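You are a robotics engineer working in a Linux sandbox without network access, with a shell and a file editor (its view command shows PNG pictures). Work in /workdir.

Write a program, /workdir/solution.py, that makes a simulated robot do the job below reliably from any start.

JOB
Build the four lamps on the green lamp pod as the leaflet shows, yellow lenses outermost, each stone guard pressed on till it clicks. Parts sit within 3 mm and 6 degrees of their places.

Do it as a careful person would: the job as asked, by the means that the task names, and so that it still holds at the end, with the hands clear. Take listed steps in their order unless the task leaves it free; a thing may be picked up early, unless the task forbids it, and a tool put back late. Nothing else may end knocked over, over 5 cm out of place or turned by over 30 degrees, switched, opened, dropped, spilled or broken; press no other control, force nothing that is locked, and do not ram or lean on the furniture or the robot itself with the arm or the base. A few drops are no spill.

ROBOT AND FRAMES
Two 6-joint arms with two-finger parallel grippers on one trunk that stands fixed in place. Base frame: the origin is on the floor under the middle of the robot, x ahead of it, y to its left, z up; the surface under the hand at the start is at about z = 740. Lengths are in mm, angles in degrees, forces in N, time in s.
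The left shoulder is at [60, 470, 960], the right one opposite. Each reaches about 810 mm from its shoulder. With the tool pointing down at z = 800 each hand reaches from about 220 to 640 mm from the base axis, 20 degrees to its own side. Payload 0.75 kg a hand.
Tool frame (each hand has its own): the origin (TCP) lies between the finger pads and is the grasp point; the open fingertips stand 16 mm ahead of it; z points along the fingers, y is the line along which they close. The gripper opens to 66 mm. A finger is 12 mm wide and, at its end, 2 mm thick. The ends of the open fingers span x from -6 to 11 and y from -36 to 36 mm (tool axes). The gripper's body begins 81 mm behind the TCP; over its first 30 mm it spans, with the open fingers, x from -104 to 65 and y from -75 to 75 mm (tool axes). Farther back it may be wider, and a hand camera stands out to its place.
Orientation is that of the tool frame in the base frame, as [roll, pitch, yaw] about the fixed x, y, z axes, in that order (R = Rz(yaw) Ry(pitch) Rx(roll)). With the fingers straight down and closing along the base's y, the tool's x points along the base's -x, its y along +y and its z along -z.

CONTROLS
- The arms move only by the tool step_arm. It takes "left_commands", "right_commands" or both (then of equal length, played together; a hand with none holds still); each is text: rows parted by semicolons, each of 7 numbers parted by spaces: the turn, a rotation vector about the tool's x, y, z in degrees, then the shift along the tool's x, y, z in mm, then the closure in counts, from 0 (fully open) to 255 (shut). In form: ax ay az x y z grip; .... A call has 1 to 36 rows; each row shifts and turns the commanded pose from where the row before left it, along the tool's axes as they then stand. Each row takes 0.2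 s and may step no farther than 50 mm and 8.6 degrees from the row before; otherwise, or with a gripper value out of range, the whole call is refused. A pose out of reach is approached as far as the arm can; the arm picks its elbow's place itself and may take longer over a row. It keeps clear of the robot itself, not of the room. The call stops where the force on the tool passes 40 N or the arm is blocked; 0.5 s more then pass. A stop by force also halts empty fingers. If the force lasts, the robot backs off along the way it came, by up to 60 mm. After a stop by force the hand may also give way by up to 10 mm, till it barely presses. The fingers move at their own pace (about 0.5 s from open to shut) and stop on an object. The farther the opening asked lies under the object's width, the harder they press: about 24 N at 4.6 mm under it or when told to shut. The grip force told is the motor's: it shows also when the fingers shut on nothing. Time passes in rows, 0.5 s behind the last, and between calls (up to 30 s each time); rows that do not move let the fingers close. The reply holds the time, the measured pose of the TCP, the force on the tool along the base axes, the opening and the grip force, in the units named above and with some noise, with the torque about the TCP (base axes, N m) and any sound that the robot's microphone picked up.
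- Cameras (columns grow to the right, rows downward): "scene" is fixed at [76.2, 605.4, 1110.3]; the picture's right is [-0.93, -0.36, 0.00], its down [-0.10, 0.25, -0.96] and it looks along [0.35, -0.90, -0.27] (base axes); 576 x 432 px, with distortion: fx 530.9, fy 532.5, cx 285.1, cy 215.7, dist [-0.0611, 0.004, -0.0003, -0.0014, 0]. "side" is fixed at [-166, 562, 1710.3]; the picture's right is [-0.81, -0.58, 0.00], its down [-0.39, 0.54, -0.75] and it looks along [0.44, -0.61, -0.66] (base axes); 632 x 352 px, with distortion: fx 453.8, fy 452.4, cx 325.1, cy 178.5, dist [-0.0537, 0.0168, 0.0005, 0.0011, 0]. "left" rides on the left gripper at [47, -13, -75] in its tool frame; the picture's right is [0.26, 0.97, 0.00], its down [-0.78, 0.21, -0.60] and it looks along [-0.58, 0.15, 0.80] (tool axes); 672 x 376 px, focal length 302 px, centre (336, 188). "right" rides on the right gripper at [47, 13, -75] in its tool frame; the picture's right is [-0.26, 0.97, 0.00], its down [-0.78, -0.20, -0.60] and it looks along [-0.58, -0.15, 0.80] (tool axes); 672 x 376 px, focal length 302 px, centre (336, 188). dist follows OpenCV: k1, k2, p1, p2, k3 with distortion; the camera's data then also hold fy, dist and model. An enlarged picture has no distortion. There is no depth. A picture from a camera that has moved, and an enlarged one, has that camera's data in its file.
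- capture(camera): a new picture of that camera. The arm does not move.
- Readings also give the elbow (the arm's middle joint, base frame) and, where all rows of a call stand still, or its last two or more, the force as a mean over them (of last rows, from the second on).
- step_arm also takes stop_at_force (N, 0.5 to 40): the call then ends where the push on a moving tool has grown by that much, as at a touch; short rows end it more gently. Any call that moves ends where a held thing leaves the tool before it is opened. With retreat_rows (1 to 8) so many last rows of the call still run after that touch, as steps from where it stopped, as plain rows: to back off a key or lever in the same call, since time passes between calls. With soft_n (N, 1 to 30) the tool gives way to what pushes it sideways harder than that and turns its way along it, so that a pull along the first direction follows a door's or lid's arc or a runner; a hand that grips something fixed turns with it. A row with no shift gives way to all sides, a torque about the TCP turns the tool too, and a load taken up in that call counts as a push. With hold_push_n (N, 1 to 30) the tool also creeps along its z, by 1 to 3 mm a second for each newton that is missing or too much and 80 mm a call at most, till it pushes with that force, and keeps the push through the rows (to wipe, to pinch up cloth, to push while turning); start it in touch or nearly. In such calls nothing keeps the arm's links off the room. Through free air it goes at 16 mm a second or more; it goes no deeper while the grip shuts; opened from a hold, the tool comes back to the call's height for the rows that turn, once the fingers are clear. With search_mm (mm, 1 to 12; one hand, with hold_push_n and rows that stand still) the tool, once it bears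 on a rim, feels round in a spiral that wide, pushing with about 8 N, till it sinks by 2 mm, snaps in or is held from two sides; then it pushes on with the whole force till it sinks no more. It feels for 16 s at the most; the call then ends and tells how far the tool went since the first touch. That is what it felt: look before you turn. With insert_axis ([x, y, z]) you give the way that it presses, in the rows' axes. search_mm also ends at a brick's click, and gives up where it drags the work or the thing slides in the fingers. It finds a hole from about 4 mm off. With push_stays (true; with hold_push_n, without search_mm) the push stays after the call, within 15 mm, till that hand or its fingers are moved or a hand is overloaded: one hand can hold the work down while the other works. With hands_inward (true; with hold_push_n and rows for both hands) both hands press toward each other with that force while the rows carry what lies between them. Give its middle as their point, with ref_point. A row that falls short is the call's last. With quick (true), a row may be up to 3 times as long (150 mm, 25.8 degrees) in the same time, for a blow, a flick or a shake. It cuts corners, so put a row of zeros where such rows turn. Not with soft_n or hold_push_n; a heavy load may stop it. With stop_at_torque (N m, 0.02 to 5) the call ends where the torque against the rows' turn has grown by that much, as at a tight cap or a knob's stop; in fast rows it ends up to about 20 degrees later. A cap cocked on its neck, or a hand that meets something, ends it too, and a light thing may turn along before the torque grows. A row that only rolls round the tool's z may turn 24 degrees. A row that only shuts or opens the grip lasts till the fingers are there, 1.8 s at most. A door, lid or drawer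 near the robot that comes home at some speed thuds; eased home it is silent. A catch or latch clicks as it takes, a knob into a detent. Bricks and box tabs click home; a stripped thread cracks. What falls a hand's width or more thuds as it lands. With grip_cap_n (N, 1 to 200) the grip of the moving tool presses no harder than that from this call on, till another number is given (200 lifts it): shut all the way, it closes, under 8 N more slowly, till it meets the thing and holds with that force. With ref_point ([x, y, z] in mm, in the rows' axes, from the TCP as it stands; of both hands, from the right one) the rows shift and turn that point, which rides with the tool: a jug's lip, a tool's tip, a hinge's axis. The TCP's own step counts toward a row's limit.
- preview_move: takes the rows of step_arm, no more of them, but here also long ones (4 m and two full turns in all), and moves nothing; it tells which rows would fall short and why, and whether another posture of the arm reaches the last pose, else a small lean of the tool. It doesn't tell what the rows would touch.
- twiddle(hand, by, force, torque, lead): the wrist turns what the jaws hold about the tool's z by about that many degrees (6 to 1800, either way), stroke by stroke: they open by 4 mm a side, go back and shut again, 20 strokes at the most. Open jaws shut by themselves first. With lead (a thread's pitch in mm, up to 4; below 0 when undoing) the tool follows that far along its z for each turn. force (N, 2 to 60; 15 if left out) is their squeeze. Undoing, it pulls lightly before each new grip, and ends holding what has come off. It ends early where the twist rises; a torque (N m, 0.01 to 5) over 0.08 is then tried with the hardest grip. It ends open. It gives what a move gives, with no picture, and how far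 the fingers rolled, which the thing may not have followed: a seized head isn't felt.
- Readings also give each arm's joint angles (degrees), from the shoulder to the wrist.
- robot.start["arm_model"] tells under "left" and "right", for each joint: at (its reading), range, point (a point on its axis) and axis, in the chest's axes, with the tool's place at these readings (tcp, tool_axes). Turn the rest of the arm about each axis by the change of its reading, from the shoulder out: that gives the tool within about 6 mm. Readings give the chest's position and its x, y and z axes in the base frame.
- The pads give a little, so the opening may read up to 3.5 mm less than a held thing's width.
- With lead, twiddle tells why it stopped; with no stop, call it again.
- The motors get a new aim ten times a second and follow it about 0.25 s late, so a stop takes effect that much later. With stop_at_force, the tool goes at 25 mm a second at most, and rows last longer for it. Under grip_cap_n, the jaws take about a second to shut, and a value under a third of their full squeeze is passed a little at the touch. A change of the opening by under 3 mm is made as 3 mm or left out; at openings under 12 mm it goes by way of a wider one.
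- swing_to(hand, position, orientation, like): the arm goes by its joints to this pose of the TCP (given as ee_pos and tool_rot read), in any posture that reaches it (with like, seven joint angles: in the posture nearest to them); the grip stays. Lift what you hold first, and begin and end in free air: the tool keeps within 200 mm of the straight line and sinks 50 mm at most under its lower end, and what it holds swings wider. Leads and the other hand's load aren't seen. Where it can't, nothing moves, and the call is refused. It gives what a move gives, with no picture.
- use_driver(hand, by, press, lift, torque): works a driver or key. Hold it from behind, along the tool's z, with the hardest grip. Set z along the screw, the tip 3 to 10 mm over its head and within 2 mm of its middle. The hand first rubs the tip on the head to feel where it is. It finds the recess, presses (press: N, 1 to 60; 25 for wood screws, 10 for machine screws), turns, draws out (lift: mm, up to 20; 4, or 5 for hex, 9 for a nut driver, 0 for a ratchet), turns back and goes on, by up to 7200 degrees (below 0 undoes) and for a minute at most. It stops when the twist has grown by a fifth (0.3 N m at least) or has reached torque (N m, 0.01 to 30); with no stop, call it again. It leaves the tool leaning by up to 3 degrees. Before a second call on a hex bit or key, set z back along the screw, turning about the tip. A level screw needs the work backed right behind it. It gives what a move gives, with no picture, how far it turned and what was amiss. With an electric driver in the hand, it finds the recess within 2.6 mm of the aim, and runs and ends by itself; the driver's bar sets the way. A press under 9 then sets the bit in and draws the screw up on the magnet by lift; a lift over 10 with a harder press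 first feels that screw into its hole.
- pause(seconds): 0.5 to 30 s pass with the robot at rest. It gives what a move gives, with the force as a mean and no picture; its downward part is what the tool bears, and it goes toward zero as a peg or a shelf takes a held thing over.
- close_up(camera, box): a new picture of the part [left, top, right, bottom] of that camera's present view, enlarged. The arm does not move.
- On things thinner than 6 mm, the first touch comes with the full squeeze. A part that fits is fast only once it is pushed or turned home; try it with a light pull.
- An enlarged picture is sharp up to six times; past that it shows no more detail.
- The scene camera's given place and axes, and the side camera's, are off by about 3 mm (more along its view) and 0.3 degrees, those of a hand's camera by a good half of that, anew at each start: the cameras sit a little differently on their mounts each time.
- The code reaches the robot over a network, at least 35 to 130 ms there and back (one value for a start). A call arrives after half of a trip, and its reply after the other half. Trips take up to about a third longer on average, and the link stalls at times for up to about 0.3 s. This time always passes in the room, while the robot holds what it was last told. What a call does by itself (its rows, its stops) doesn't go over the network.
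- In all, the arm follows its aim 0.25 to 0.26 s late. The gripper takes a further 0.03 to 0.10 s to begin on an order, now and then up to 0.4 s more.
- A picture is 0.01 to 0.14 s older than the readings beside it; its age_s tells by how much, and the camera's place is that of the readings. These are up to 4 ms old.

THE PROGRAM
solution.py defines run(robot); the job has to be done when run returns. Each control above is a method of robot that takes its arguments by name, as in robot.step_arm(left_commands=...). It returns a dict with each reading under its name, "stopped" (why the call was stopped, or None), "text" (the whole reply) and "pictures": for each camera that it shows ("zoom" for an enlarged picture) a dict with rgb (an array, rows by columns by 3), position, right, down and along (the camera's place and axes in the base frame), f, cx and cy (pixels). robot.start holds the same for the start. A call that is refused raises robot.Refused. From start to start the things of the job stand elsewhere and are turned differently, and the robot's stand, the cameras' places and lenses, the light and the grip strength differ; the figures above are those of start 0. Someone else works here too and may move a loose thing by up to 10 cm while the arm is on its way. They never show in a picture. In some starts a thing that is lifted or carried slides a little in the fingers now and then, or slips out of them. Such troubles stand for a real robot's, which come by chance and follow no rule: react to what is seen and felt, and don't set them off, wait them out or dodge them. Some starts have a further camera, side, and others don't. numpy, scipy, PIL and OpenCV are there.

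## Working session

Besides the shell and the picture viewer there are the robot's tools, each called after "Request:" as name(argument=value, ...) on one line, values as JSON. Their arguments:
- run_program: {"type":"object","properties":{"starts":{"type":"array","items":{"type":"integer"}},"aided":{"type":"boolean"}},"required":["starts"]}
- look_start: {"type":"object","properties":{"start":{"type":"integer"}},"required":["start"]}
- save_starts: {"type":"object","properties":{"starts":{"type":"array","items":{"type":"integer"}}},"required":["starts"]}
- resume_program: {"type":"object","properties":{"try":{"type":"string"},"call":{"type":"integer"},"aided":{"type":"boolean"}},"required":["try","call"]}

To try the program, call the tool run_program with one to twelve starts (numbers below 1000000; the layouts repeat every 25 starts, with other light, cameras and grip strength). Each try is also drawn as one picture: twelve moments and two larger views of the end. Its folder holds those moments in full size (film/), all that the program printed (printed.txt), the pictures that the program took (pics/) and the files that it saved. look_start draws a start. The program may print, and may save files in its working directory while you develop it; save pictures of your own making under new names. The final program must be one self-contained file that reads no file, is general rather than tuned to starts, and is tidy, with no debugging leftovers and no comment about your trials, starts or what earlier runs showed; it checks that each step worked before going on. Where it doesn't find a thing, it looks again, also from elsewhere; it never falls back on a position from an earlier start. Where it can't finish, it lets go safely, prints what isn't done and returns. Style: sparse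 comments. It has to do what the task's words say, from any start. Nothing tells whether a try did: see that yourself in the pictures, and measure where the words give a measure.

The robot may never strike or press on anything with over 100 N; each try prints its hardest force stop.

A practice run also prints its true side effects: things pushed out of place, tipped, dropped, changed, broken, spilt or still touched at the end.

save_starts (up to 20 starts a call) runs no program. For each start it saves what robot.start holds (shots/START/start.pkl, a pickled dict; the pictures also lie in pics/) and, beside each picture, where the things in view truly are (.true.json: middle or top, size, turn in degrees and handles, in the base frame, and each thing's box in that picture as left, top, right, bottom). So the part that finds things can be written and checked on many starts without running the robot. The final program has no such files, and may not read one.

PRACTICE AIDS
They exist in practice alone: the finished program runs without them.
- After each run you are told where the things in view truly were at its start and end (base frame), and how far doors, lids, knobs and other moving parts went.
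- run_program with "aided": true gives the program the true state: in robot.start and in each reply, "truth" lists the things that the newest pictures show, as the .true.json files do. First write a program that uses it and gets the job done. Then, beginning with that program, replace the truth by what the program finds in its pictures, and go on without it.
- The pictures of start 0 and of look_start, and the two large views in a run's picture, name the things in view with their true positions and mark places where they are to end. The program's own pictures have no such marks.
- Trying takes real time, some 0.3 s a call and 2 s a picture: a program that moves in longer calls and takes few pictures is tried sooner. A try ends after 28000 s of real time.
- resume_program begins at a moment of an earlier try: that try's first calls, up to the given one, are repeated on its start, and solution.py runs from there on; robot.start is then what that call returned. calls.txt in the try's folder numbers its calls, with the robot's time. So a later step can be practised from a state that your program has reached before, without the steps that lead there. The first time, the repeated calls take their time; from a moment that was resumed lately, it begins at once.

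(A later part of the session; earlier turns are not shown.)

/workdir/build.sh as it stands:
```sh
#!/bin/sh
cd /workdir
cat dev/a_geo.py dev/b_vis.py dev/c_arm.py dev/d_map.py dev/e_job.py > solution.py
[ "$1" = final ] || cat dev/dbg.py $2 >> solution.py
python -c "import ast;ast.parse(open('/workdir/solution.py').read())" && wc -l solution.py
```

```bash
cd /workdir && cat dev/e_job.py dev/dbg.py
```

```text
STEPS = [['reflector'] * 4, ['yellow', 'white', 'white', 'yellow'], ['guard'] * 4]
NAMES = {'reflector': 'reflector', 'yellow': 'yellow lens', 'white': 'white lens', 'guard': 'stone guard'}
# How far the fingertips stay over a part's base.
GRIP_HEIGHT = {'reflector': 2, 'yellow': 1.5, 'white': 1.5, 'guard': 8}
# A cap comes in slanted, so that its low inner edge hooks on the rim below: the edge's radius and the slant.
HOOK = {'reflector': (0, 0), 'yellow': (15.5, 12), 'white': (15.5, 12), 'guard': (18, 7)}
SLANTED_WAY = np.array([[-11, -3, 10], [-7, -1, 4], [-3.5, 0, -.5], [.3, 0, -4.3]])
LEVEL_WAY = np.array([[-7, -3, 12], [-4, -1.5, 7], [-2.5, -.6, 4], [-1.5, -.3, 1.5], [-.8, -.3, -1]])
DITHER = np.array([[0, 0, 0], [-.9, -.5, 0], [.9, -.5, 0], [0, 1, 0]])
# A part has gone in when it is less than so high over its seat.
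ENGAGED = {'reflector': 4.5, 'yellow': 4.2, 'white': 4.2, 'guard': 7}
# The share of a part's outline that has to show.
CLEAR = {'socket': .7, 'reflector': .45, 'yellow': .65, 'white': .65, 'guard': .5}
LEANS = sorted(range(-28, 45, 4), key=lambda lean: abs(lean - 6))
TURNS = (0, 15, -15, 30, -30, 45, -45, 60, -60)
WORST = 12.


def grasp_pose(kind, p, azimuth, lean, slant=0):
    R, pad = attitude(0, lean), np.array([3, 0, 11.5])
    grasp = frame((GRIP_HEIGHT[kind] - (R @ (fingertip(lean) - pad))[2]) * UP - R @ pad, R)
    return frame(p, spin(azimuth) @ rot([0, -slant, 0])) @ grasp


def drawn_back(T):
    return T @ frame([0, 0, -55])


def diameter(kind):
    return 2 * SHAPES[kind].radius


class Job:
    def __init__(self, robot):
        self.right, self.left = Arm(robot, 'right'), Arm(robot, 'left')
        self.arm, self.table, self.stations = self.left, None, None
        self.begun, self.clicks_before = None, 0

    # Moving about

    def use(self, arm):
        if arm is not self.arm:
            self.travel(self.arm.home)
            self.arm = arm
        if not arm.sights:
            self.calibrate()

    def travel(self, goal):
        """Go to a pose, no higher on the way than the things on the table ask."""
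        arm = self.arm
        if not arm.in_step:
            arm.get_in_step()
        start, end = arm.pose, arm.joints_for(goal)
        cloud = hand_cloud(max(arm.width, 66 * (1 - arm.grip / 255)))
        if arm.kind:
            cloud = np.vstack([cloud, apply(arm.held, SHAPES[arm.kind].cloud[::4])])
        shares = np.linspace(0, 1, 2 + int(max(norm((goal - start)[:3, 3]) / 25, abs(end - arm.q).max() / 6)))
        heights = start[2, 3] + shares * (goal - start)[2, 3]

        def room(q):
            X = apply(arm.true_pose(q), cloud)
            return min(self.table.clearance(X), X[:, 2].min() - TABLE) if self.table else np.inf

        needs = np.minimum(min(16, room(end) - 2), room(arm.q) - 2 + 30 * np.arange(len(shares)))
        for level in np.arange(heights.min(), 1100, 10):
            way = [arm.at_height(arm.q + s * (end - arm.q), max(level, z)) for s, z in zip(shares, heights)]
            if all(room(q) >= need for q, need in zip(way, needs)):
                break
        else:
            raise Upset('there is no free way for the hand')
        way = [q for q, before in zip(way + [end], [arm.q] + way) if abs(q - before).max() > .05]
        if way:
            before = ([arm.q] + way)[-2]
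            arm.follow(way[:-1] + [before + s * (end - before) for s in (.5, .8, .95, 1)], hold=2)

    def vantage(self, target, distance, turn, lean):
        """A pose within reach that shows the target about as asked."""
        arm = self.arm
        for k in range(11):
            T = arm.viewpoint(target, distance + 25 * k, arm.azimuth(target) + arm.sign * turn * (1 - k / 10), lean + 2 * k, 21)
            if arm.margin(T) > 4 and self.table.clearance(apply(T, hand_cloud(66))) > 20:
                return T

    # Finding the pod and the parts

    def spot_pod(self):
        """Look down from several places till the pod shows. Returns its pose and the fit."""
        arm = self.arm
        arm.set_grip(66)
        for x, y, azimuth, lean in ((300, -200, 15, -8), (380, -200, 15, 0), (300, -300, 15, -8), (330, -100, 0, 0), (400, -280, 40, 10), (280, -380, 50, 0)):
            if arm is self.left:
                y, azimuth, lean = y + 330, azimuth - 55, lean + 15
            T = frame([x, y, 1050], attitude(azimuth, lean))
            if arm.margin(T) < 3:
                continue
            self.travel(T)
            if not arm.sights and not arm.measure_mount():
                continue
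            guess, wood = find_pod(arm.look())
            if guess is not None:
                view, fit = self.see_pod(guess, 18, 4)
                if fit.cover > .5:
                    arm.wood = wood
                    return view, fit
        raise Upset('the lamp pod was not found')

    def see_pod(self, guess, reach, turn):
        arm, model = self.arm, Pod(self.table.tops if self.table else ['socket'] * 4)
        view = arm.look(guess[:3, 3], norm(apply(arm.pose, arm.mount[:3, 3]) - guess[:3, 3]) / 170)
        steps = grid((reach, 1.2), (reach, 1.2), (0, 1), (0, 1), (0, 1), (turn, 1.5))
        return view, view.match(model, inv(view.pose) @ guess, steps, [10, 10, 10, 3, 3, 3])

    def calibrate(self):
        """Learn the arm's errors from views of the pod. The first arm also sets where the pod is."""
        arm, first = self.arm, self.table is None
        view, fit = self.spot_pod()
        pod = frame([*fit.p[:2], POD_TOP], spin(heading(fit.world))) if first else self.table.pod
        pod = arm.calibrate(view, fit, pod, first)
        if first:
            self.table = Table(pod)
        for distance, turn, lean in ((260, -45, 15), (230, -10, 10), (240, 20, 20), (170, 5, 32), (170, -25, 20), (300, -5, -5)):
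            T = self.vantage(pod[:3, 3], distance, turn, lean)
            if T is not None:
                self.travel(T)
                view, fit = self.see_pod(pod, 18, 0)
                if fit.cover > .5 and fit.seen > .6:
                    pod = self.table.pod = arm.calibrate(view, fit, pod, first)
        if len(arm.sights) < 4:
            arm.sights = []
            raise Upset('the pod did not show from enough sides')
        if first:
            self.table = Table(pod)

    def locate_pod(self):
        self.use(self.right)
        self.right.set_grip(66)
        self.travel(self.vantage(self.table.pod[:3, 3], 230, -10, 10))
        fit = self.see_pod(self.table.pod, 14, 6)[1]
        if fit.cover < .45:
            fit = self.spot_pod()[1]
        self.table.pod = frame([*fit.p[:2], POD_TOP], spin(heading(fit.world)))

    def survey(self):
        """Look over the work area, from places that were used least."""
        arm, table = self.right, self.table
        self.use(arm)
        arm.set_grip(66)
        cells = table.cells[::4, ::4][table.in_work_area(table.cells[::4, ::4])]
        if self.stations is None:
            poses = [frame([x, table.pod[1, 3] + y, z], attitude(azimuth, lean)) for x in (250, 340, 430) for y in range(-300, 181, 120)
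                     for z in (980, 1060) for azimuth in (-15, 15, 50) for lean in (-15, -3, 9)]
            self.stations = [[T, 1.] for T in poses if arm.margin(T) > 4]
        shown = np.array([arm.shows(T, cells) for T, _ in self.stations])
        wanted = np.ones(len(cells))
        for _ in range(9):
            gains = shown @ wanted
            best = (gains * [weight for _, weight in self.stations]).argmax()
            if gains[best] < 6:
                break
            self.travel(self.stations[best][0])
            table.note(Sorting(arm.look(), arm.wood))
            self.stations[best][1] *= .5
            wanted[shown[best]] = 0
        table.measure_room()

    # Choosing how to grip

    def best_turn(self, arm, kind, p, lean, but, bound=WORST):
        """The cost and azimuth of the best way to have the part at p in the hand with this lean."""
        placing, best = but in range(4), (np.inf, None)
        cloud = hand_cloud(diameter(kind) + (8 if placing else 14))
        for turn in TURNS:
            cost, azimuth = abs(turn) / (10 if placing else 20), arm.azimuth(p) + turn
            if cost >= min(bound, best[0]):
                break
            T = grasp_pose(kind, p, azimuth, lean, HOOK[kind][1] * placing)
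            above = moved(T, 1.5 * arm.run_up(T) + 25 * UP)
            poses = [T, above] if placing else [T, above, drawn_back(T)]
            room = self.table.clearance(np.vstack([apply(pose, cloud) for pose in poses]), but)
            cost += (max(0, 6 - room) / 4 if placing else max(0, 10 - room) / 3) ** 2
            if cost < min(bound, best[0]):
                margin = min(arm.margin(pose) for pose in poses)
                cost += max(0, 10 - margin) / 3 if margin > .5 else np.inf
                if cost < min(bound, best[0]):
                    best = cost, azimuth
        return best

    def best_grip(self, arm, kind, p, but, leans, bound=WORST):
        """The cost, azimuth and lean of the best grip, given what each lean costs."""
        best = np.inf, None, None
        for lean, cost in leans.items():
            if cost < bound:
                more, azimuth = self.best_turn(arm, kind, p, lean, but, bound - cost)
                if azimuth is not None:
                    best = cost + more, azimuth, lean
                    bound = best[0]
        return best

    def plan_relay(self, parts, leans, bound):
        """The best way to set one of the parts where the right hand can grip it with one of the leans."""
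        best = None
        for part in parts:
            spots = self.table.free_spots(part.p)
            for arm in (self.right, self.left):
                for lean in LEANS:
                    cost = 3 + abs(lean - 6) / 12 + (arm is self.left)
                    more, azimuth = self.best_turn(arm, part.kind, part.p, lean, part, bound - cost)
                    for spot in spots[::3] if azimuth is not None else ():
                        total = cost + more + norm(spot - part.p) / 200
                        if total + min(leans.values()) >= bound:
                            break
                        if arm.margin(grasp_pose(part.kind, spot, arm.azimuth(spot), lean)) > 4:
                            put, heading_there = self.best_turn(arm, part.kind, spot, lean, part, min(bound - total, 2))
                            total += put + self.best_grip(self.right, part.kind, spot, part, leans, bound - total - put)[0]
                            if total < bound:
                                bound, best = total, (arm, part, azimuth, lean, spot, heading_there)
        return best

    def choose(self, kind, k):
        """A part for lamp k, moved first if need be, with the hand's lean and its azimuths at the part and the lamp."""
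        table, arm = self.table, self.right
        ways = {lean: self.best_turn(arm, kind, table.socket(k) + SEAT[kind] * UP, lean, k) for lean in LEANS}
        leans = {lean: way[0] + abs(lean - 6) / 12 for lean, way in ways.items() if way[1] is not None}
        if not leans:
            raise Upset('the lamp is out of reach')
        leans = {lean: cost - min(leans.values()) for lean, cost in sorted(leans.items(), key=lambda item: item[1])}
        for _ in range(4):
            parts = [part for part in table.parts if part.kind == kind]
            if not parts:
                self.survey()
                continue
            grips = [self.best_grip(arm, kind, part.p, part, leans) for part in parts]
            (cost, azimuth, lean), part = min(zip(grips, parts), key=lambda pair: pair[0][0] + 2 * pair[1].misses)
            relay = self.plan_relay(parts, leans, min(cost, 2 * WORST)) if cost > 3.5 else None
            if relay:
                helper, part, azimuth, lean, spot, azimuth_there = relay
                self.use(helper)
                self.pick(part, azimuth, lean)
                self.set_down(spot, azimuth_there)
            elif azimuth is not None:
                return part, lean, azimuth, ways[lean][1]
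            else:
                break
        raise Upset('no %s was found within reach' % NAMES[kind])

    # Handling parts

    def pick(self, part, azimuth, lean):
        arm, kind, shape = self.arm, part.kind, SHAPES[part.kind]
        arm.set_grip(diameter(kind) + 14)
        self.travel(drawn_back(grasp_pose(kind, part.p, azimuth, lean)))
        view = arm.look(part.p + 6 * UP, 1.8)
        fit = view.match(shape, inv(view.pose) @ frame(part.p), grid((18, 1), (18, 1), (6, 3)), [10, 10, 5, 1, 1, .01])
        part.misses += 1
        if fit.cover < (.45 if kind == 'reflector' else .65) or Sorting(view, arm.wood).kind_at(fit.world) != kind:
            self.table.parts.remove(part)
            raise Upset('the %s is not where it was' % NAMES[kind])
        self.grasp(kind, fit.p, azimuth, lean)
        self.table.parts.remove(part)
        arm.rise(30)

    def grasp(self, kind, p, azimuth, lean):
        arm, goal = self.arm, grasp_pose(kind, p, azimuth, lean)
        hover = (SHAPES[kind].height + 6 - GRIP_HEIGHT[kind]) * UP
        arm.settle(moved(goal, hover))
        for share in (.4, 0):
            arm.shift((goal[:3, 3] + share * hover - arm.pose[:3, 3]) * [.5, .5, 1], step=6, hold=1)
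        arm.open_to(0)
        if not -4 < arm.width - diameter(kind) < 2:
            raise Upset('the grip on the %s missed' % NAMES[kind])
        arm.kind, arm.held = kind, inv(arm.pose) @ frame(p, spin(azimuth))
        arm.held[1, 3] = 0

    def release(self, wider):
        arm = self.arm
        arm.open_to(diameter(arm.kind) + wider)
        arm.kind = arm.held = None
        arm.rise(45)

    def set_down(self, spot, azimuth):
        arm, kind = self.arm, self.arm.kind
        self.travel(frame(spot + 25 * UP, spin(azimuth)) @ inv(arm.held))
        self.see_held()
        arm.settle(frame(spot + 10 * UP, spin(azimuth)) @ inv(arm.held), arm.held[:3, 3], 3)
        arm.shift((TABLE - 1.5 - (arm.pose @ arm.held)[2, 3]) * UP, step=4, hold=2)
        self.table.parts.append(Part(kind, np.r_[(arm.pose @ arm.held)[:2, 3], TABLE]))
        self.release(14)

    def see_held(self):
        """Measure anew how the part sits in the fingers. Returns the view with the part blanked out."""
        arm, shape = self.arm, SHAPES[self.arm.kind]
        if arm.width < diameter(arm.kind) - 5:
            raise Upset('the %s has slipped out' % NAMES[arm.kind])
        view, prior, middle = arm.look(apply(arm.pose @ arm.held, 6 * UP), 1.5), inv(arm.mount) @ arm.held, frame(6 * UP)
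        fits = {turn: view.match(shape, prior @ middle @ frame(R=rot([0, turn, 0])) @ inv(middle), grid((6, .6), (0, 1), (6, .6)),
                                 [3, .7, 3, .7, 5, .01]) for turn in range(-32, 33, 8)}
        fit = fits[max(fits, key=lambda turn: fits[turn].cover - .1 * (turn != 0))]
        if fit.cover < .4:
            raise Upset('the %s does not sit right in the fingers' % NAMES[arm.kind])
        arm.held = arm.mount @ fit.local
        view.hide(apply(fit.local, shape.cloud), 3)
        return view

    def aim_at(self, k, T):
        """The middle of lamp k on the pod's top, seen from just over the pose T at which the hand will be there."""
        arm, table, below = self.right, self.table, self.table.tops[k]
        self.use(arm)
        arm.set_grip(66)
        self.travel(moved(T, 32 * UP))
        seat = table.socket(k) + SEAT[below] * UP
        view = arm.look(seat + 6 * UP, 2)
        fit = view.match(SHAPES[below], inv(view.pose) @ frame(seat), grid((12, .5), (12, .5)), [3, 3, .7, .5, .5, .01])
        if fit.cover < CLEAR[below] or fit.seen < .5:
            raise Upset('lamp %d does not look as it should' % (k + 1))
        table.pod[:2, 3] += (fit.p - seat)[:2]
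        return fit.p - SEAT[below] * UP

    def place(self, k, centre, azimuth):
        """Put the held part on lamp k, anew while it lands on top instead of going in. Returns whether it went in."""
        arm, table, kind = self.arm, self.table, self.arm.kind
        radius, slant = HOOK[kind]
        Z, edge, way = spin(azimuth), np.array([-radius, 0, 0]), SLANTED_WAY if slant else LEVEL_WAY
        R, rim = Z @ rot([0, -slant, 0]), Z @ [.5 - radius, 0, RIM[table.tops[k]]]

        def pose(step):
            return frame(centre + rim + Z @ step - R @ edge, R) @ inv(arm.held)

        def come_near():
            for _ in range(3):
                T = pose(way[0])
                if arm.margin(pose(way[-1])) < -2:
                    break
                self.travel(moved(T, 1.5 * arm.run_up(T)))
                arm.glide(T)
                view = self.see_held()
                if norm(rotvec(T[:3, :3].T @ pose(way[0])[:3, :3])) < 4:
                    fit = view.match(Pod(table.tops), inv(view.pose) @ table.pod, grid((6, .7), (6, .7)), [3, 3, .7, .5, .5, 1])
                    return apply(fit.world, [0, SOCKETS[k], 0]), fit.cover
            raise Upset('the %s has turned in the fingers' % NAMES[kind])

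        seen, cover = come_near()
        if cover < .3:
            raise Upset('the pod has been moved')
        offset, went_in = centre - seen, False
        for tries, dither in enumerate(DITHER):
            if tries:
                arm.rise(15)
                centre[:2] = (come_near()[0] + offset)[:2]
            for step in way[1:] + dither:
                arm.shift(np.clip(centre + rim + Z @ step - apply(arm.pose @ arm.held, edge), -6, 6), step=3, hold=1)
            went_in = self.lower(pose(way[-1] + dither)[:3, 3], centre[2] + SEAT[kind], 4 if slant else 1.5) < ENGAGED[kind]
            if went_in:
                break
        self.release(8)
        return went_in

    def lower(self, start, floor, push):
        """Lower the held part along its own axis, leaning on it lightly at the end. Returns how high it stays."""
        arm, lag, T = self.arm, self.arm.lag(), self.arm.pose
        point, axis = apply(arm.held, [0, 0, 5]), (T @ arm.held)[:3, 2]
        T = moved(T, np.clip(start - T[:3, 3], -.5, .5) * [1, 1, 0])
        first = height = (T @ arm.held)[2, 3] - floor
        stalled = 0
        while height > .3 and stalled < 2:
            force = push if stalled or height < 4.5 else 0
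            arm.bear(moved(T, (max(height - 3.5, 0) - first) * axis), point, force, lag, step=3, hold=1)
            before, height = height, (arm.pose @ arm.held)[2, 3] - floor
            stalled = stalled + 1 + (force >= 4) if before - height < .5 else 0
        return height

    def inspect(self, k, kind, went_in=False):
        """Look at lamp k. Returns whether the part is 'seated', 'askew' or 'missing', and its fit."""
        arm, table, shape = self.arm, self.table, SHAPES[kind]
        seat = table.socket(k) + SEAT[kind] * UP
        self.travel(self.vantage(seat + 8 * UP, 150, 0, 16))
        view = arm.look(seat + 8 * UP, 2)
        prior = inv(view.pose) @ frame(seat, spin(arm.azimuth(seat)))
        level = view.match(shape, prior, grid((12, .5), (12, .5)), [3, 3, .8, .6, .6, .01])
        start = view.search(shape, prior @ frame(3 * UP), grid((9, 1.5), (9, 1.5), (6, 3), (20, 10), (20, 10)))
        free = view.fit(shape, start, [3, 3, 3, 8, 8, .01])
        askew = free.cover > max(level.cover + .1, CLEAR[kind]) and (free.p[2] > seat[2] + 2.5 or tilt(free.world) > 6)
        if not askew and level.cover > CLEAR[kind] - .15 * went_in:
            return 'seated', level
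        below = SHAPES[table.tops[k]]
        prior = prior @ frame((SEAT[table.tops[k]] - SEAT[kind]) * UP)
        bare = view.match(below, prior, grid((12, .5), (12, .5)), [3, 3, .8, .6, .6, .01])
        return ('missing', bare) if bare.cover > max(free.cover, CLEAR[table.tops[k]]) else ('askew', free)

    def press(self, top, width, pushes):
        """Push down on a point with the fingertips, harder each time, till there is a click."""
        arm, clicks = self.arm, self.arm.clicks
        azimuth = arm.azimuth(top)

        def pose(lean):
            return frame(top - attitude(azimuth, lean) @ fingertip(lean), attitude(azimuth, lean))

        lean = max(range(4, 49, 2), key=lambda lean: min(arm.margin(pose(lean)), 12) - lean / 20)
        T, tip = pose(lean), fingertip(lean)
        arm.set_grip(width)
        self.travel(moved(T, 1.5 * arm.run_up(T) + 20 * UP))
        arm.settle(moved(T, 6 * UP), tip)
        lag = arm.lag()
        for push in pushes:
            arm.bear(T, tip, push, lag, step=5, hold=2)
            if arm.clicks > clicks:
                break
        arm.bear(arm.pose, tip, 0, lag, step=12, hold=1)
        arm.rise(30)

    def check(self, k, kind, went_in=False):
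        """Note a part as put on if it sits right, and take it off again if it lies askew."""
        arm, table = self.arm, self.table
        state, fit = self.inspect(k, kind, went_in)
        if state == 'askew':
            self.press(apply(fit.world, SHAPES[kind].height * UP), 34 * (kind == 'guard'), (2, 4))
            arm.set_grip(diameter(kind) + 8)
            state, fit = self.inspect(k, kind)
        if state == 'seated':
            table.tops[k] = kind
            table.pod[:2, 3] += (fit.p - table.socket(k))[:2]
        elif state == 'askew':
            cost, azimuth, lean = self.best_grip(arm, kind, fit.p, k, {lean: abs(lean - 6) / 12 for lean in LEANS}, 3 * WORST)
            if azimuth is None:
                raise Upset('the %s lies askew and out of reach' % NAMES[kind])
            arm.set_grip(diameter(kind) + 14)
            self.travel(drawn_back(grasp_pose(kind, fit.p, azimuth, lean)))
            self.grasp(kind, fit.p + 2 * UP, azimuth, lean)
            raise Upset('the %s lay askew' % NAMES[kind])

    def put_on(self, kind, k):
        table, arm = self.table, self.right
        if self.begun == (k, kind) and table.tops[k] != kind:
            self.check(k, kind)
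        if table.tops[k] != kind:
            part, lean, azimuth, azimuth_there = self.choose(kind, k)
            centre = self.aim_at(k, grasp_pose(kind, table.socket(k) + SEAT[kind] * UP, azimuth_there, lean, HOOK[kind][1]))
            self.pick(part, azimuth, lean)
            self.begun, self.clicks_before = (k, kind), arm.clicks
            self.check(k, kind, self.place(k, centre, azimuth_there))
        if table.tops[k] != kind:
            raise Upset('the %s is not on the lamp' % NAMES[kind])
        if kind == 'guard' and arm.clicks == self.clicks_before:
            self.press(table.socket(k) + SHAPES[kind].height * UP, 34, (4, 10, 15, 20, 25, 30, 34))
            if arm.clicks == self.clicks_before:
                raise Upset('the stone guard did not click')

    def let_go(self):
        """Set down whatever the hand holds, and get it clear."""
        arm = self.arm
        if arm.kind and arm.width > diameter(arm.kind) - 5:
            arm.rise(30)
            for spot in self.table.free_spots(arm.pose[:3, 3]):
                T = frame(spot, spin(arm.azimuth(spot))) @ inv(arm.held)
                if arm.margin(T) > 3 and self.table.clearance(apply(T, hand_cloud(55))) > 10:
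                    return self.set_down(spot, arm.azimuth(spot))
        arm.kind = arm.held = None
        if arm.pose[2, 3] < TABLE + 100:
            arm.open_to(max(arm.width + 6, 45))
            arm.rise(45)

    def look_round(self):
        if self.table:
            self.locate_pod()
        self.survey()

    def attempt(self, action, *arguments):
        """Do a step, taking stock and trying anew after each upset."""
        for tries in range(5):
            try:
                if tries:
                    self.let_go()
                    self.look_round()
                return action(*arguments)
            except (Upset, self.arm.robot.Refused) as trouble:
                print('Upset:', trouble)
        raise Upset('gave up')

    def build(self):
        self.attempt(self.use, self.right)
        self.attempt(self.survey)
        for kinds in STEPS:
            for k in (3, 2, 1, 0):
                self.attempt(self.put_on, kinds[k], k)
            self.attempt(self.locate_pod)
        self.travel(self.arm.home)


def run(robot):
    try:
        Job(robot).build()
    except Upset as trouble:
        print('Not done:', trouble)


import pickle, time, traceback
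np.set_printoptions(precision=1, suppress=True, linewidth=220)
LOG = []; TXT = []; N = [0]; CUR = {}
def say(*a):
    TXT.append(' '.join(('%.2f' % x if isinstance(x, float) else str(x)) for x in a))
def draw(view, *fits, s=2):
    im = cv2.resize(view.raw[:, :, ::-1], None, fx=s, fy=s, interpolation=cv2.INTER_CUBIC)
    cs, _ = cv2.findContours(cv2.resize(view.hidden, None, fx=s, fy=s), cv2.RETR_LIST, cv2.CHAIN_APPROX_NONE); cv2.drawContours(im, cs, -1, (255, 120, 0), 1)
    for f in fits:
        if f is None: continue
        for p in f.edges[0]: cv2.circle(im, (int(p[0] * s + 1), int(p[1] * s + 1)), 2, (0, 0, 255), -1)
        for p in f.edges[1]: cv2.circle(im, (int(p[0] * s + 1), int(p[1] * s + 1)), 2, (0, 255, 0), -1)
    return im
def callers():
    return [f.name for f in traceback.extract_stack() if f.name in Job.__dict__]
def wrap(cls, name, before=None, after=None):
    if name not in cls.__dict__: return
    f = cls.__dict__[name]
    def g(self, *a, **k):
        if before: before(self, *a, **k)
        r = f(self, *a, **k)
        if after: after(r, self, *a, **k)
        return r
    setattr(cls, name, g)
def on_look(v, A, *a, **k):
    tag = callers()[-1]; v.n = len(LOG)
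    LOG.append(dict(tag=tag, pic=dict(rgb=cv2.imencode('.png', v.raw)[1], f=v.f, cx=v.centre[0] + .5, cy=v.centre[1] + .5), pose=v.pose, mount=A.mount, width=A.width, q=v.q, wood=A.wood, kind=A.kind, held=A.held, side=A.side, fits=[], call=N[0]))
def on_fit(f, v, model, *a, **k):
    c = callers()
    if not hasattr(v, 'n') or not c: return
    name = [k for k, s in SHAPES.items() if s is model]
    LOG[v.n]['fits'].append(dict(edges=f.edges, world=f.world, cover=f.cover, seen=f.seen, name=name, by=c[-1]))
    if c[-1] not in ('survey', 'see_held'): say('   #%d' % v.n, c[-1], *name, f.p, 'tilt %.1f' % tilt(f.world), 'cov', float(f.cover), float(f.seen))
def on_send(r, A, *a, **k):
    c = callers(); J = CUR.get('job')
    if c and c[-1] in ('place', 'lower', 'press') and 'centre' in CUR:
        Z = spin(A.azimuth(CUR['centre']))
        p = apply(A.pose, A.held[:3, 3] if A.kind else fingertip(10))
        say('      ', c[-1], (p - CUR['centre']) @ Z, A.force @ Z, A.width, A.clicks)
def on_aim(r, J, *a): CUR['centre'] = r
class Spy:
    def __init__(self, robot): self.robot, self.start, self.Refused = robot, robot.start, robot.Refused
    def __getattr__(self, name):
        def call(**k):
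            N[0] += 1; r = getattr(self.robot, name)(**k)
            x = {k: v for k, v in r.items() if not (k.startswith(('left_', 'right_', 'chest', 'right joints', 'left joints')) or k in ('text', 'truth', 'pictures', 'time', 'stops so far', 'taken') or 'times; it has' in k) and v is not None}
            if x: say('   !! call', N[0], callers()[-1:], str(x)[:400])
            return r
        return call
def trace():
    wrap(Arm, 'look', after=on_look); wrap(View, 'fit', after=on_fit); wrap(Arm, 'send', after=on_send); wrap(Job, 'aim_at', after=on_aim)
    wrap(Job, 'put_on', lambda J, kind, k: (CUR.pop('centre', 0), say('PUT', kind, k, 'call', N[0], 'pod', untwist(J.table.pod)[[0, 1, 5]], 't %.0f' % (time.time() - CUR['t0']))))
    wrap(Job, 'pick', lambda J, part, az, lean: say('  pick', J.arm.side, part.kind, part.p, 'turn %.0f' % (az - J.arm.azimuth(part.p)), 'lean', lean))
    wrap(Job, 'grasp', after=lambda r, J, kind, p, az, lean: say('   grasped', J.arm.width, untwist(grasp_pose(kind, np.zeros(3), 0, lean) @ J.arm.held), 'sag', J.arm.sag))
    wrap(Job, 'see_held', lambda J, *a: CUR.update(h=J.arm.held), lambda r, J, *a: (say('   held moved', untwist(inv(CUR['h']) @ J.arm.held), '#%d' % r.n, np.array([f['cover'] for f in LOG[r.n]['fits']]) * 100 // 1), LOG[r.n].update(fits=[f for f in LOG[r.n]['fits'] if np.allclose(f['world'], J.arm.pose @ J.arm.held)])))
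    wrap(Job, 'set_down', lambda J, spot, az: say('  set_down', spot, 'turn %.0f' % (az - J.arm.azimuth(spot))))
    wrap(Job, 'place', lambda J, k, c, az: say('  place turn %.0f' % (az - J.arm.azimuth(J.table.socket(k))), c, 'pod', J.table.pod[:2, 3]))
    wrap(Job, 'survey', after=lambda r, J, *a: (say(' survey', *['%s(%d,%d)' % (p.kind[0], *p.p[:2]) for p in J.table.parts]), CUR.update(table=dict(J.table.__dict__, room=None, parts=[(p.kind, p.p) for p in J.table.parts]))))
    wrap(Job, 'calibrate', after=lambda r, J: say(' calibrated', J.arm.side, J.arm.model[:6], len(J.arm.sights), untwist(J.table.pod)))
    wrap(Job, 'inspect', after=lambda r, J, *a: say('  state', r[0]))
    wrap(Job, 'travel', after=lambda r, J, goal: CUR.setdefault('miss', []).append((J.arm.pose - goal)[:3, 3] @ spin(J.arm.azimuth(goal[:3, 3]))))
    wrap(Arm, 'settle', lambda A, *a: CUR.update(n=N[0]), lambda r, A, *a: CUR.setdefault('glides', []).append(N[0] - CUR['n']))
    wrap(Upset, '__init__'); Upset.__init__ = lambda e, text: (Exception.__init__(e, text), say('UPSET', text, 'call', N[0]))[0]
plain_run = run
def run(robot):
    trace(); CUR['t0'] = time.time()
    try: plain_run(Spy(robot))
    finally:
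        if 'miss' in CUR: say('travel miss', np.mean(CUR['miss'], 0), np.std(CUR['miss'], 0), np.abs(CUR['miss']).max(0), 'glides', np.array(CUR.get('glides', [])))
        say('END call', N[0], 't %.0f' % (time.time() - CUR['t0']))
        open('log.txt', 'w').write('\n'.join(TXT) + '\n'); pickle.dump(LOG + [dict(tag='table', table=CUR.get('table'))], open('log.pkl', 'wb'))
```

```bash
cd /workdir && ./build.sh && ls runs | tail -12 && cat tmp/sum.py
```

```text
1310 solution.py
022_start3
022_start7
023_start12
023_start7
024_start0
024_start1
024_start11
024_start12
024_start16
024_start18
024_start3
024_start7
# python tmp/sum.py RUN -> digest of each start
import sys,glob,re
for d in sorted(glob.glob(f'/workdir/runs/{sys.argv[1]}_start*'),key=lambda d:int(d.split('start')[1])):
    try: L=open(d+'/log.txt').read().split('\n')
    except FileNotFoundError: print(d,'no log'); continue
    puts=[l for l in L if l.startswith('PUT')]
    pods=[[float(x) for x in re.search(r'pod \[(.*)\]',l).group(1).split()] for l in puts]
    print('==',d.split('/')[-1],len(puts),'puts, last',puts[-1].split(' call')[0] if puts else '', 'snaps',sum('snap' in l for l in L),'pod moved',[round(b-a) for a,b in zip(pods[0],pods[-1])] if pods else '', L[-2], 'relays',sum('set_down' in l for l in L), 'left' * any('calibrated left' in l for l in L))
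    cur=''; aims=0
    for l in L:
        if l.startswith('PUT'): cur=l.split(' call')[0][4:]; aims=0
        if re.search(r'#\d+ place',l):
            aims+=1
            if aims>1: print('   ',cur,': again',l.strip())
        if l.startswith('UPSET') or ('!!' in l and 'snap' not in l and 'stopped' not in l) or ('state' in l and 'seated' not in l): print('   ',cur,':',l.strip()[:200])
        m=re.search(r'held moved \[(.*?)\]',l)
        if m:
            v=[abs(float(x)) for x in m.group(1).split()]
            if max(v[:3])>3 or max(v[3:])>5: print('   ',cur,':',l.strip())
    p=open(d+'/printed.txt').read()
    if 'Not done' in p or 'Traceback' in p: print('   PRINTED',p[-120:].split('\n')[-3:])
```

Request:
run_program(starts=[1,16,7,5,9,10,13,14])

```text
start 1: the program ran to its end; ended at 650 s after 379 calls; force stops 0; side effects: none; picture: runs/025_start1/film.png
truly, at the start (base frame, mm): reflector middle [457.0, 48.0, 746.0], turned 140.0 degrees; yellow lamp lens middle [240.0, 20.0, 746.0], turned 155.0 degrees; reflector middle [413.0, -17.0, 746.0], turned 20.0 degrees; white lamp lens middle [354.0, -473.0, 746.0], turned 163.0 degrees; reflector middle [344.0, 1.0, 746.0], turned -83.0 degrees; white lamp lens middle [214.0, -244.0, 746.0], turned 48.0 degrees; reflector middle [260.0, 93.0, 746.0], turned -140.0 degrees; yellow lamp lens middle [256.0, -72.0, 746.0], turned -59.0 degrees; stone guard middle [487.0, -457.0, 750.0], turned -55.0 degrees; stone guard middle [380.0, -85.0, 750.0], turned 14.0 degrees; stone guard middle [279.0, -269.0, 750.0], turned -177.0 degrees; stone guard middle [316.0, -188.0, 750.0], turned 173.0 degrees; red terminal middle [367.0, 145.0, 767.0], turned -90.0 degrees; black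 terminal middle [413.0, 145.0, 767.0], turned -90.0 degrees; cell link middle [459.0, 145.0, 766.0], turned -90.0 degrees; terminal board middle [412.0, 145.0, 746.0], turned -90.0 degrees
truly, at the end (base frame, mm): reflector middle [467.0, -220.0, 766.0], turned 119.0 degrees; yellow lamp lens middle [467.0, -220.0, 772.0], turned 154.0 degrees; reflector middle [470.0, -112.0, 766.0], turned 12.0 degrees; white lamp lens middle [470.0, -112.0, 772.0], turned -148.0 degrees; reflector middle [471.0, -57.0, 766.0], turned -93.0 degrees; white lamp lens middle [469.0, -165.0, 772.0], turned 70.0 degrees; reflector middle [469.0, -165.0, 766.0], turned 145.0 degrees; yellow lamp lens middle [471.0, -57.0, 772.0], turned -76.0 degrees; stone guard middle [469.0, -165.0, 771.0], turned -20.0 degrees; stone guard middle [468.0, -219.0, 771.0], turned -4.0 degrees; stone guard middle [471.0, -57.0, 771.0], turned -166.0 degrees; stone guard middle [470.0, -111.0, 771.0], turned 171.0 degrees; green cell middle [355.0, 453.0, 759.0], turned -90.0 degrees; green cell middle [355.0, 407.0, 759.0], turned -90.0 degrees; green cell middle [355.0, 361.0, 759.0], turned -90.0 degrees; cell strap middle [275.0, 340.0, 749.0], turned -90.0 degrees

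start 16: the program ran to its end; ended at 757 s after 433 calls; force stops 0; side effects: none; picture: runs/025_start16/film.png
truly, at the start (base frame, mm): reflector middle [305.0, 36.0, 746.0], turned 150.0 degrees; yellow lamp lens middle [478.0, -10.0, 746.0], turned -13.0 degrees; reflector middle [196.0, -74.0, 746.0], turned -114.0 degrees; white lamp lens middle [364.0, -34.0, 746.0], turned 106.0 degrees; reflector middle [226.0, 43.0, 746.0], turned 58.0 degrees; white lamp lens middle [229.0, -167.0, 746.0], turned -126.0 degrees; reflector middle [302.0, -67.0, 746.0], turned -173.0 degrees; yellow lamp lens middle [461.0, 63.0, 746.0], turned 117.0 degrees; stone guard middle [393.0, -504.0, 750.0], turned -87.0 degrees; stone guard middle [374.0, -228.0, 750.0], turned -73.0 degrees; stone guard middle [500.0, -331.0, 750.0], turned -64.0 degrees; stone guard middle [307.0, -349.0, 750.0], turned -56.0 degrees; red terminal middle [367.0, 145.0, 767.0], turned -90.0 degrees; black terminal middle [413.0, 145.0, 767.0], turned -90.0 degrees; cell link middle [459.0, 145.0, 766.0], turned -90.0 degrees; terminal board middle [412.0, 145.0, 746.0], turned -90.0 degrees
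truly, at the end (base frame, mm): reflector middle [476.0, -63.0, 766.0], turned 130.0 degrees; yellow lamp lens middle [476.0, -62.0, 772.0], turned -32.0 degrees; reflector middle [470.0, -225.0, 766.0], turned -91.0 degrees; white lamp lens middle [473.0, -117.0, 772.0], turned 93.0 degrees; reflector middle [472.0, -171.0, 766.0], turned -38.0 degrees; white lamp lens middle [472.0, -171.0, 772.0], turned -136.0 degrees; reflector middle [474.0, -117.0, 766.0], turned 168.0 degrees; yellow lamp lens middle [470.0, -225.0, 772.0], turned 98.0 degrees; stone guard middle [472.0, -171.0, 771.0], turned -45.0 degrees; stone guard middle [476.0, -63.0, 771.0], turned -68.0 degrees; stone guard middle [474.0, -117.0, 771.0], turned -42.0 degrees; stone guard middle [470.0, -225.0, 771.0], turned -36.0 degrees; cell strap middle [275.0, 340.0, 749.0], turned -90.0 degrees; cell board middle [355.0, 340.0, 746.0], turned -90.0 degrees; green cell middle [355.0, 315.0, 759.0], turned -90.0 degrees; green cell middle [355.0, 269.0, 759.0], turned -90.0 degrees
Upset: the reflector is not where it was

start 7: the program ran to its end; ended at 825 s after 432 calls; force stops 0; side effects: none; picture: runs/025_start7/film.png
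truly, at the start (base frame, mm): reflector middle [467.0, 64.0, 746.0], turned 76.0 degrees; yellow lamp lens middle [601.0, 65.0, 746.0], turned 61.0 degrees; reflector middle [371.0, 15.0, 746.0], turned -152.0 degrees; white lamp lens middle [325.0, -76.0, 746.0], turned 23.0 degrees; reflector middle [377.0, 131.0, 746.0], turned 20.0 degrees; white lamp lens middle [565.0, -352.0, 746.0], turned 148.0 degrees; reflector middle [460.0, -42.0, 746.0], turned -148.0 degrees; yellow lamp lens middle [388.0, -181.0, 746.0], turned -126.0 degrees; stone guard middle [435.0, -429.0, 750.0], turned 49.0 degrees; stone guard middle [474.0, -211.0, 750.0], turned 161.0 degrees; stone guard middle [531.0, -3.0, 750.0], turned -162.0 degrees; stone guard middle [426.0, -280.0, 750.0], turned 83.0 degrees; red terminal middle [467.0, 145.0, 767.0], turned -90.0 degrees; black terminal middle [513.0, 145.0, 767.0], turned -90.0 degrees; green cell middle [455.0, 227.0, 759.0], turned -90.0 degrees; terminal board middle [512.0, 145.0, 746.0], turned -90.0 degrees
truly, at the end (base frame, mm): reflector middle [576.0, -169.0, 766.0], turned 54.0 degrees; yellow lamp lens middle [578.0, -223.0, 772.0], turned -15.0 degrees; reflector middle [571.0, -62.0, 766.0], turned -170.0 degrees; white lamp lens middle [574.0, -116.0, 772.0], turned 16.0 degrees; reflector middle [578.0, -223.0, 766.0], turned -16.0 degrees; white lamp lens middle [576.0, -169.0, 772.0], turned 163.0 degrees; reflector middle [574.0, -116.0, 766.0], turned -156.0 degrees; yellow lamp lens middle [572.0, -62.0, 772.0], turned -124.0 degrees; stone guard middle [576.0, -169.0, 771.0], turned 75.0 degrees; stone guard middle [572.0, -61.0, 771.0], turned 164.0 degrees; stone guard middle [578.0, -223.0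, 771.0], turned 163.0 degrees; stone guard middle [574.0, -115.0, 771.0], turned 102.0 degrees; cell strap middle [375.0, 340.0, 749.0], turned -90.0 degrees; green cell middle [455.0, 453.0, 759.0], turned -90.0 degrees; green cell middle [455.0, 407.0, 759.0], turned -90.0 degrees; cell link middle [457.0, 535.0, 766.0], turned -90.0 degrees
Upset: the hand did not reach its place

start 5: the program ran to its end; ended at 688 s after 393 calls; force stops 0; side effects: none; picture: runs/025_start5/film.png
truly, at the start (base frame, mm): reflector middle [569.0, 45.0, 746.0], turned -158.0 degrees; yellow lamp lens middle [478.0, -106.0, 746.0], turned -113.0 degrees; reflector middle [495.0, -168.0, 746.0], turned -19.0 degrees; white lamp lens middle [468.0, -251.0, 746.0], turned -82.0 degrees; reflector middle [362.0, 46.0, 746.0], turned 114.0 degrees; white lamp lens middle [349.0, -210.0, 746.0], turned -113.0 degrees; reflector middle [307.0, -26.0, 746.0], turned 25.0 degrees; yellow lamp lens middle [451.0, -7.0, 746.0], turned -178.0 degrees; stone guard middle [507.0, -454.0, 750.0], turned -64.0 degrees; stone guard middle [458.0, -353.0, 750.0], turned -151.0 degrees; stone guard middle [351.0, -292.0, 750.0], turned 42.0 degrees; stone guard middle [597.0, -314.0, 750.0], turned -65.0 degrees; red terminal middle [467.0, 145.0, 767.0], turned -90.0 degrees; black terminal middle [513.0, 145.0, 767.0], turned -90.0 degrees; green cell middle [455.0, 227.0, 759.0], turned -90.0 degrees; terminal board middle [512.0, 145.0, 746.0], turned -90.0 degrees
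truly, at the end (base frame, mm): reflector middle [572.0, -226.0, 766.0], turned 137.0 degrees; yellow lamp lens middle [567.0, -64.0, 772.0], turned -114.0 degrees; reflector middle [569.0, -118.0, 766.0], turned -13.0 degrees; white lamp lens middle [568.0, -118.0, 772.0], turned -66.0 degrees; reflector middle [567.0, -64.0, 766.0], turned 92.0 degrees; white lamp lens middle [570.0, -171.0, 772.0], turned -117.0 degrees; reflector middle [570.0, -172.0, 766.0], turned -8.0 degrees; yellow lamp lens middle [572.0, -226.0, 772.0], turned 159.0 degrees; stone guard middle [567.0, -64.0, 771.0], turned -25.0 degrees; stone guard middle [569.0, -118.0, 771.0], turned -134.0 degrees; stone guard middle [570.0, -172.0, 771.0], turned 41.0 degrees; stone guard middle [572.0, -226.0, 771.0], turned -57.0 degrees; cell strap middle [375.0, 340.0, 749.0], turned -90.0 degrees; green cell middle [455.0, 453.0, 759.0], turned -90.0 degrees; green cell middle [455.0, 407.0, 759.0], turned -90.0 degrees; cell link middle [457.0, 535.0, 766.0], turned -90.0 degrees

start 9: the program ran to its end; ended at 607 s after 354 calls; force stops 0; side effects: none; picture: runs/025_start9/film.png
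truly, at the start (base frame, mm): reflector middle [384.0, 67.0, 746.0], turned -23.0 degrees; yellow lamp lens middle [285.0, -36.0, 746.0], turned -113.0 degrees; reflector middle [417.0, -66.0, 746.0], turned 174.0 degrees; white lamp lens middle [480.0, -6.0, 746.0], turned 110.0 degrees; reflector middle [501.0, 59.0, 746.0], turned 7.0 degrees; white lamp lens middle [272.0, -169.0, 746.0], turned -169.0 degrees; reflector middle [377.0, 5.0, 746.0], turned -77.0 degrees; yellow lamp lens middle [400.0, -225.0, 746.0], turned -87.0 degrees; stone guard middle [513.0, -336.0, 750.0], turned 133.0 degrees; stone guard middle [425.0, -288.0, 750.0], turned -169.0 degrees; stone guard middle [365.0, -453.0, 750.0], turned -1.0 degrees; stone guard middle [363.0, -384.0, 750.0], turned 122.0 degrees; red terminal middle [417.0, 145.0, 767.0], turned -90.0 degrees; lamp pod middle [515.0, -160.0, 755.0], turned -90.0 degrees; black terminal middle [463.0, 145.0, 767.0], turned -90.0 degrees; terminal board middle [462.0, 145.0, 746.0], turned -90.0 degrees
truly, at the end (base frame, mm): reflector middle [518.0, -176.0, 766.0], turned -42.0 degrees; yellow lamp lens middle [518.0, -68.0, 772.0], turned -129.0 degrees; reflector middle [518.0, -68.0, 766.0], turned 168.0 degrees; white lamp lens middle [518.0, -176.0, 772.0], turned 93.0 degrees; reflector middle [518.0, -229.0, 766.0], turned -19.0 degrees; white lamp lens middle [518.0, -122.0, 772.0], turned 174.0 degrees; reflector middle [518.0, -122.0, 766.0], turned -95.0 degrees; yellow lamp lens middle [518.0, -229.0, 772.0], turned -94.0 degrees; stone guard middle [518.0, -68.0, 771.0], turned 164.0 degrees; stone guard middle [518.0, -230.0, 771.0], turned -163.0 degrees; stone guard middle [518.0, -122.0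, 771.0], turned 32.0 degrees; stone guard middle [518.0, -176.0, 771.0], turned 139.0 degrees; green cell middle [405.0, 453.0, 759.0], turned -90.0 degrees; green cell middle [405.0, 407.0, 759.0], turned -90.0 degrees; cell strap middle [325.0, 340.0, 749.0], turned -90.0 degrees; cell link middle [407.0, 535.0, 766.0], turned -90.0 degrees

start 10: the program ran to its end; ended at 636 s after 369 calls; force stops 0; side effects: none; picture: runs/025_start10/film.png
truly, at the start (base frame, mm): reflector middle [254.0, -85.0, 746.0], turned -88.0 degrees; yellow lamp lens middle [423.0, -262.0, 746.0], turned -149.0 degrees; reflector middle [327.0, -48.0, 746.0], turned 7.0 degrees; white lamp lens middle [509.0, -376.0, 746.0], turned -9.0 degrees; reflector middle [277.0, 52.0, 746.0], turned 124.0 degrees; white lamp lens middle [434.0, -130.0, 746.0], turned -25.0 degrees; reflector middle [384.0, 41.0, 746.0], turned 164.0 degrees; yellow lamp lens middle [363.0, -148.0, 746.0], turned -104.0 degrees; stone guard middle [449.0, 0.0, 750.0], turned -179.0 degrees; stone guard middle [298.0, -166.0, 750.0], turned 73.0 degrees; stone guard middle [468.0, -486.0, 750.0], turned 33.0 degrees; stone guard middle [401.0, -338.0, 750.0], turned 101.0 degrees; red terminal middle [417.0, 145.0, 767.0], turned -90.0 degrees; black terminal middle [463.0, 145.0, 767.0], turned -90.0 degrees; terminal board middle [462.0, 145.0, 746.0], turned -90.0 degrees; cell link middle [509.0, 145.0, 766.0], turned -90.0 degrees
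truly, at the end (base frame, mm): reflector middle [523.0, -217.0, 766.0], turned -119.0 degrees; yellow lamp lens middle [521.0, -55.0, 772.0], turned -137.0 degrees; reflector middle [521.0, -55.0, 766.0], turned -8.0 degrees; white lamp lens middle [522.0, -109.0, 772.0], turned 22.0 degrees; reflector middle [522.0, -109.0, 766.0], turned 98.0 degrees; white lamp lens middle [523.0, -163.0, 772.0], turned -26.0 degrees; reflector middle [523.0, -163.0, 766.0], turned 139.0 degrees; yellow lamp lens middle [524.0, -216.0, 772.0], turned -113.0 degrees; stone guard middle [523.0, -217.0, 771.0], turned 159.0 degrees; stone guard middle [521.0, -55.0, 771.0], turned 64.0 degrees; stone guard middle [522.0, -109.0, 771.0], turned 76.0 degrees; stone guard middle [523.0, -163.0, 771.0], turned 112.0 degrees; green cell middle [405.0, 407.0, 759.0], turned -90.0 degrees; cell strap middle [325.0, 340.0, 749.0], turned -90.0 degrees; green cell middle [405.0, 361.0, 759.0], turned -90.0 degrees; cell board middle [405.0, 340.0, 746.0], turned -90.0 degrees

start 13: the program ran to its end; ended at 687 s after 382 calls; force stops 0; side effects: none; picture: runs/025_start13/film.png
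truly, at the start (base frame, mm): reflector middle [376.0, 21.0, 746.0], turned 98.0 degrees; yellow lamp lens middle [471.0, -245.0, 746.0], turned -149.0 degrees; reflector middle [395.0, -127.0, 746.0], turned -68.0 degrees; white lamp lens middle [311.0, -159.0, 746.0], turned 69.0 degrees; reflector middle [474.0, 21.0, 746.0], turned -146.0 degrees; white lamp lens middle [465.0, -160.0, 746.0], turned 125.0 degrees; reflector middle [402.0, 115.0, 746.0], turned -40.0 degrees; yellow lamp lens middle [545.0, -4.0, 746.0], turned -35.0 degrees; stone guard middle [412.0, -338.0, 750.0], turned -66.0 degrees; stone guard middle [370.0, -472.0, 750.0], turned 40.0 degrees; stone guard middle [464.0, -69.0, 750.0], turned -175.0 degrees; stone guard middle [555.0, -471.0, 750.0], turned 82.0 degrees; red terminal middle [467.0, 145.0, 767.0], turned -90.0 degrees; black terminal middle [513.0, 145.0, 767.0], turned -90.0 degrees; green cell middle [455.0, 227.0, 759.0], turned -90.0 degrees; terminal board middle [512.0, 145.0, 746.0], turned -90.0 degrees
truly, at the end (base frame, mm): reflector middle [572.0, -114.0, 766.0], turned 86.0 degrees; yellow lamp lens middle [573.0, -60.0, 772.0], turned -159.0 degrees; reflector middle [572.0, -60.0, 766.0], turned -76.0 degrees; white lamp lens middle [572.0, -167.0, 772.0], turned 55.0 degrees; reflector middle [572.0, -168.0, 766.0], turned -164.0 degrees; white lamp lens middle [572.0, -114.0, 772.0], turned 149.0 degrees; reflector middle [572.0, -222.0, 766.0], turned -73.0 degrees; yellow lamp lens middle [572.0, -222.0, 772.0], turned -72.0 degrees; stone guard middle [572.0, -113.0, 771.0], turned -6.0 degrees; stone guard middle [572.0, -221.0, 771.0], turned 67.0 degrees; stone guard middle [572.0, -167.0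, 771.0], turned 174.0 degrees; stone guard middle [573.0, -59.0, 771.0], turned 116.0 degrees; cell strap middle [375.0, 340.0, 749.0], turned -90.0 degrees; green cell middle [455.0, 407.0, 759.0], turned -90.0 degrees; green cell middle [455.0, 361.0, 759.0], turned -90.0 degrees; cell board middle [455.0, 340.0, 746.0], turned -90.0 degrees

start 14: the program ran to its end; ended at 681 s after 378 calls; force stops 0; side effects: none; picture: runs/025_start14/film.png
truly, at the start (base frame, mm): reflector middle [337.0, 124.0, 746.0], turned 178.0 degrees; yellow lamp lens middle [333.0, -190.0, 746.0], turned 9.0 degrees; reflector middle [439.0, -48.0, 746.0], turned -74.0 degrees; white lamp lens middle [565.0, 23.0, 746.0], turned 176.0 degrees; reflector middle [286.0, -3.0, 746.0], turned 100.0 degrees; white lamp lens middle [401.0, 38.0, 746.0], turned 177.0 degrees; reflector middle [381.0, -109.0, 746.0], turned 147.0 degrees; yellow lamp lens middle [316.0, -328.0, 746.0], turned -139.0 degrees; stone guard middle [434.0, -477.0, 750.0], turned -72.0 degrees; stone guard middle [430.0, -275.0, 750.0], turned -145.0 degrees; stone guard middle [283.0, 76.0, 750.0], turned -172.0 degrees; stone guard middle [407.0, -180.0, 750.0], turned -75.0 degrees; red terminal middle [417.0, 145.0, 767.0], turned -90.0 degrees; black terminal middle [463.0, 145.0, 767.0], turned -90.0 degrees; green cell middle [405.0, 227.0, 759.0], turned -90.0 degrees; terminal board middle [462.0, 145.0, 746.0], turned -90.0 degrees
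truly, at the end (base frame, mm): reflector middle [523.0, -233.0, 766.0], turned 142.0 degrees; yellow lamp lens middle [521.0, -70.0, 772.0], turned 5.0 degrees; reflector middle [520.0, -71.0, 766.0], turned -81.0 degrees; white lamp lens middle [522.0, -179.0, 772.0], turned 140.0 degrees; reflector middle [523.0, -179.0, 766.0], turned 66.0 degrees; white lamp lens middle [522.0, -125.0, 772.0], turned 162.0 degrees; reflector middle [521.0, -125.0, 766.0], turned 146.0 degrees; yellow lamp lens middle [524.0, -233.0, 772.0], turned -140.0 degrees; stone guard middle [521.0, -125.0, 771.0], turned -40.0 degrees; stone guard middle [520.0, -71.0, 771.0], turned -129.0 degrees; stone guard middle [523.0, -233.0, 771.0], turned 153.0 degrees; stone guard middle [522.0, -179.0, 771.0], turned -84.0 degrees; green cell middle [405.0, 453.0, 759.0], turned -90.0 degrees; cell strap middle [325.0, 340.0, 749.0], turned -90.0 degrees; cell link middle [407.0, 535.0, 766.0], turned -90.0 degrees; cell board middle [405.0, 340.0, 746.0], turned -90.0 degrees
```

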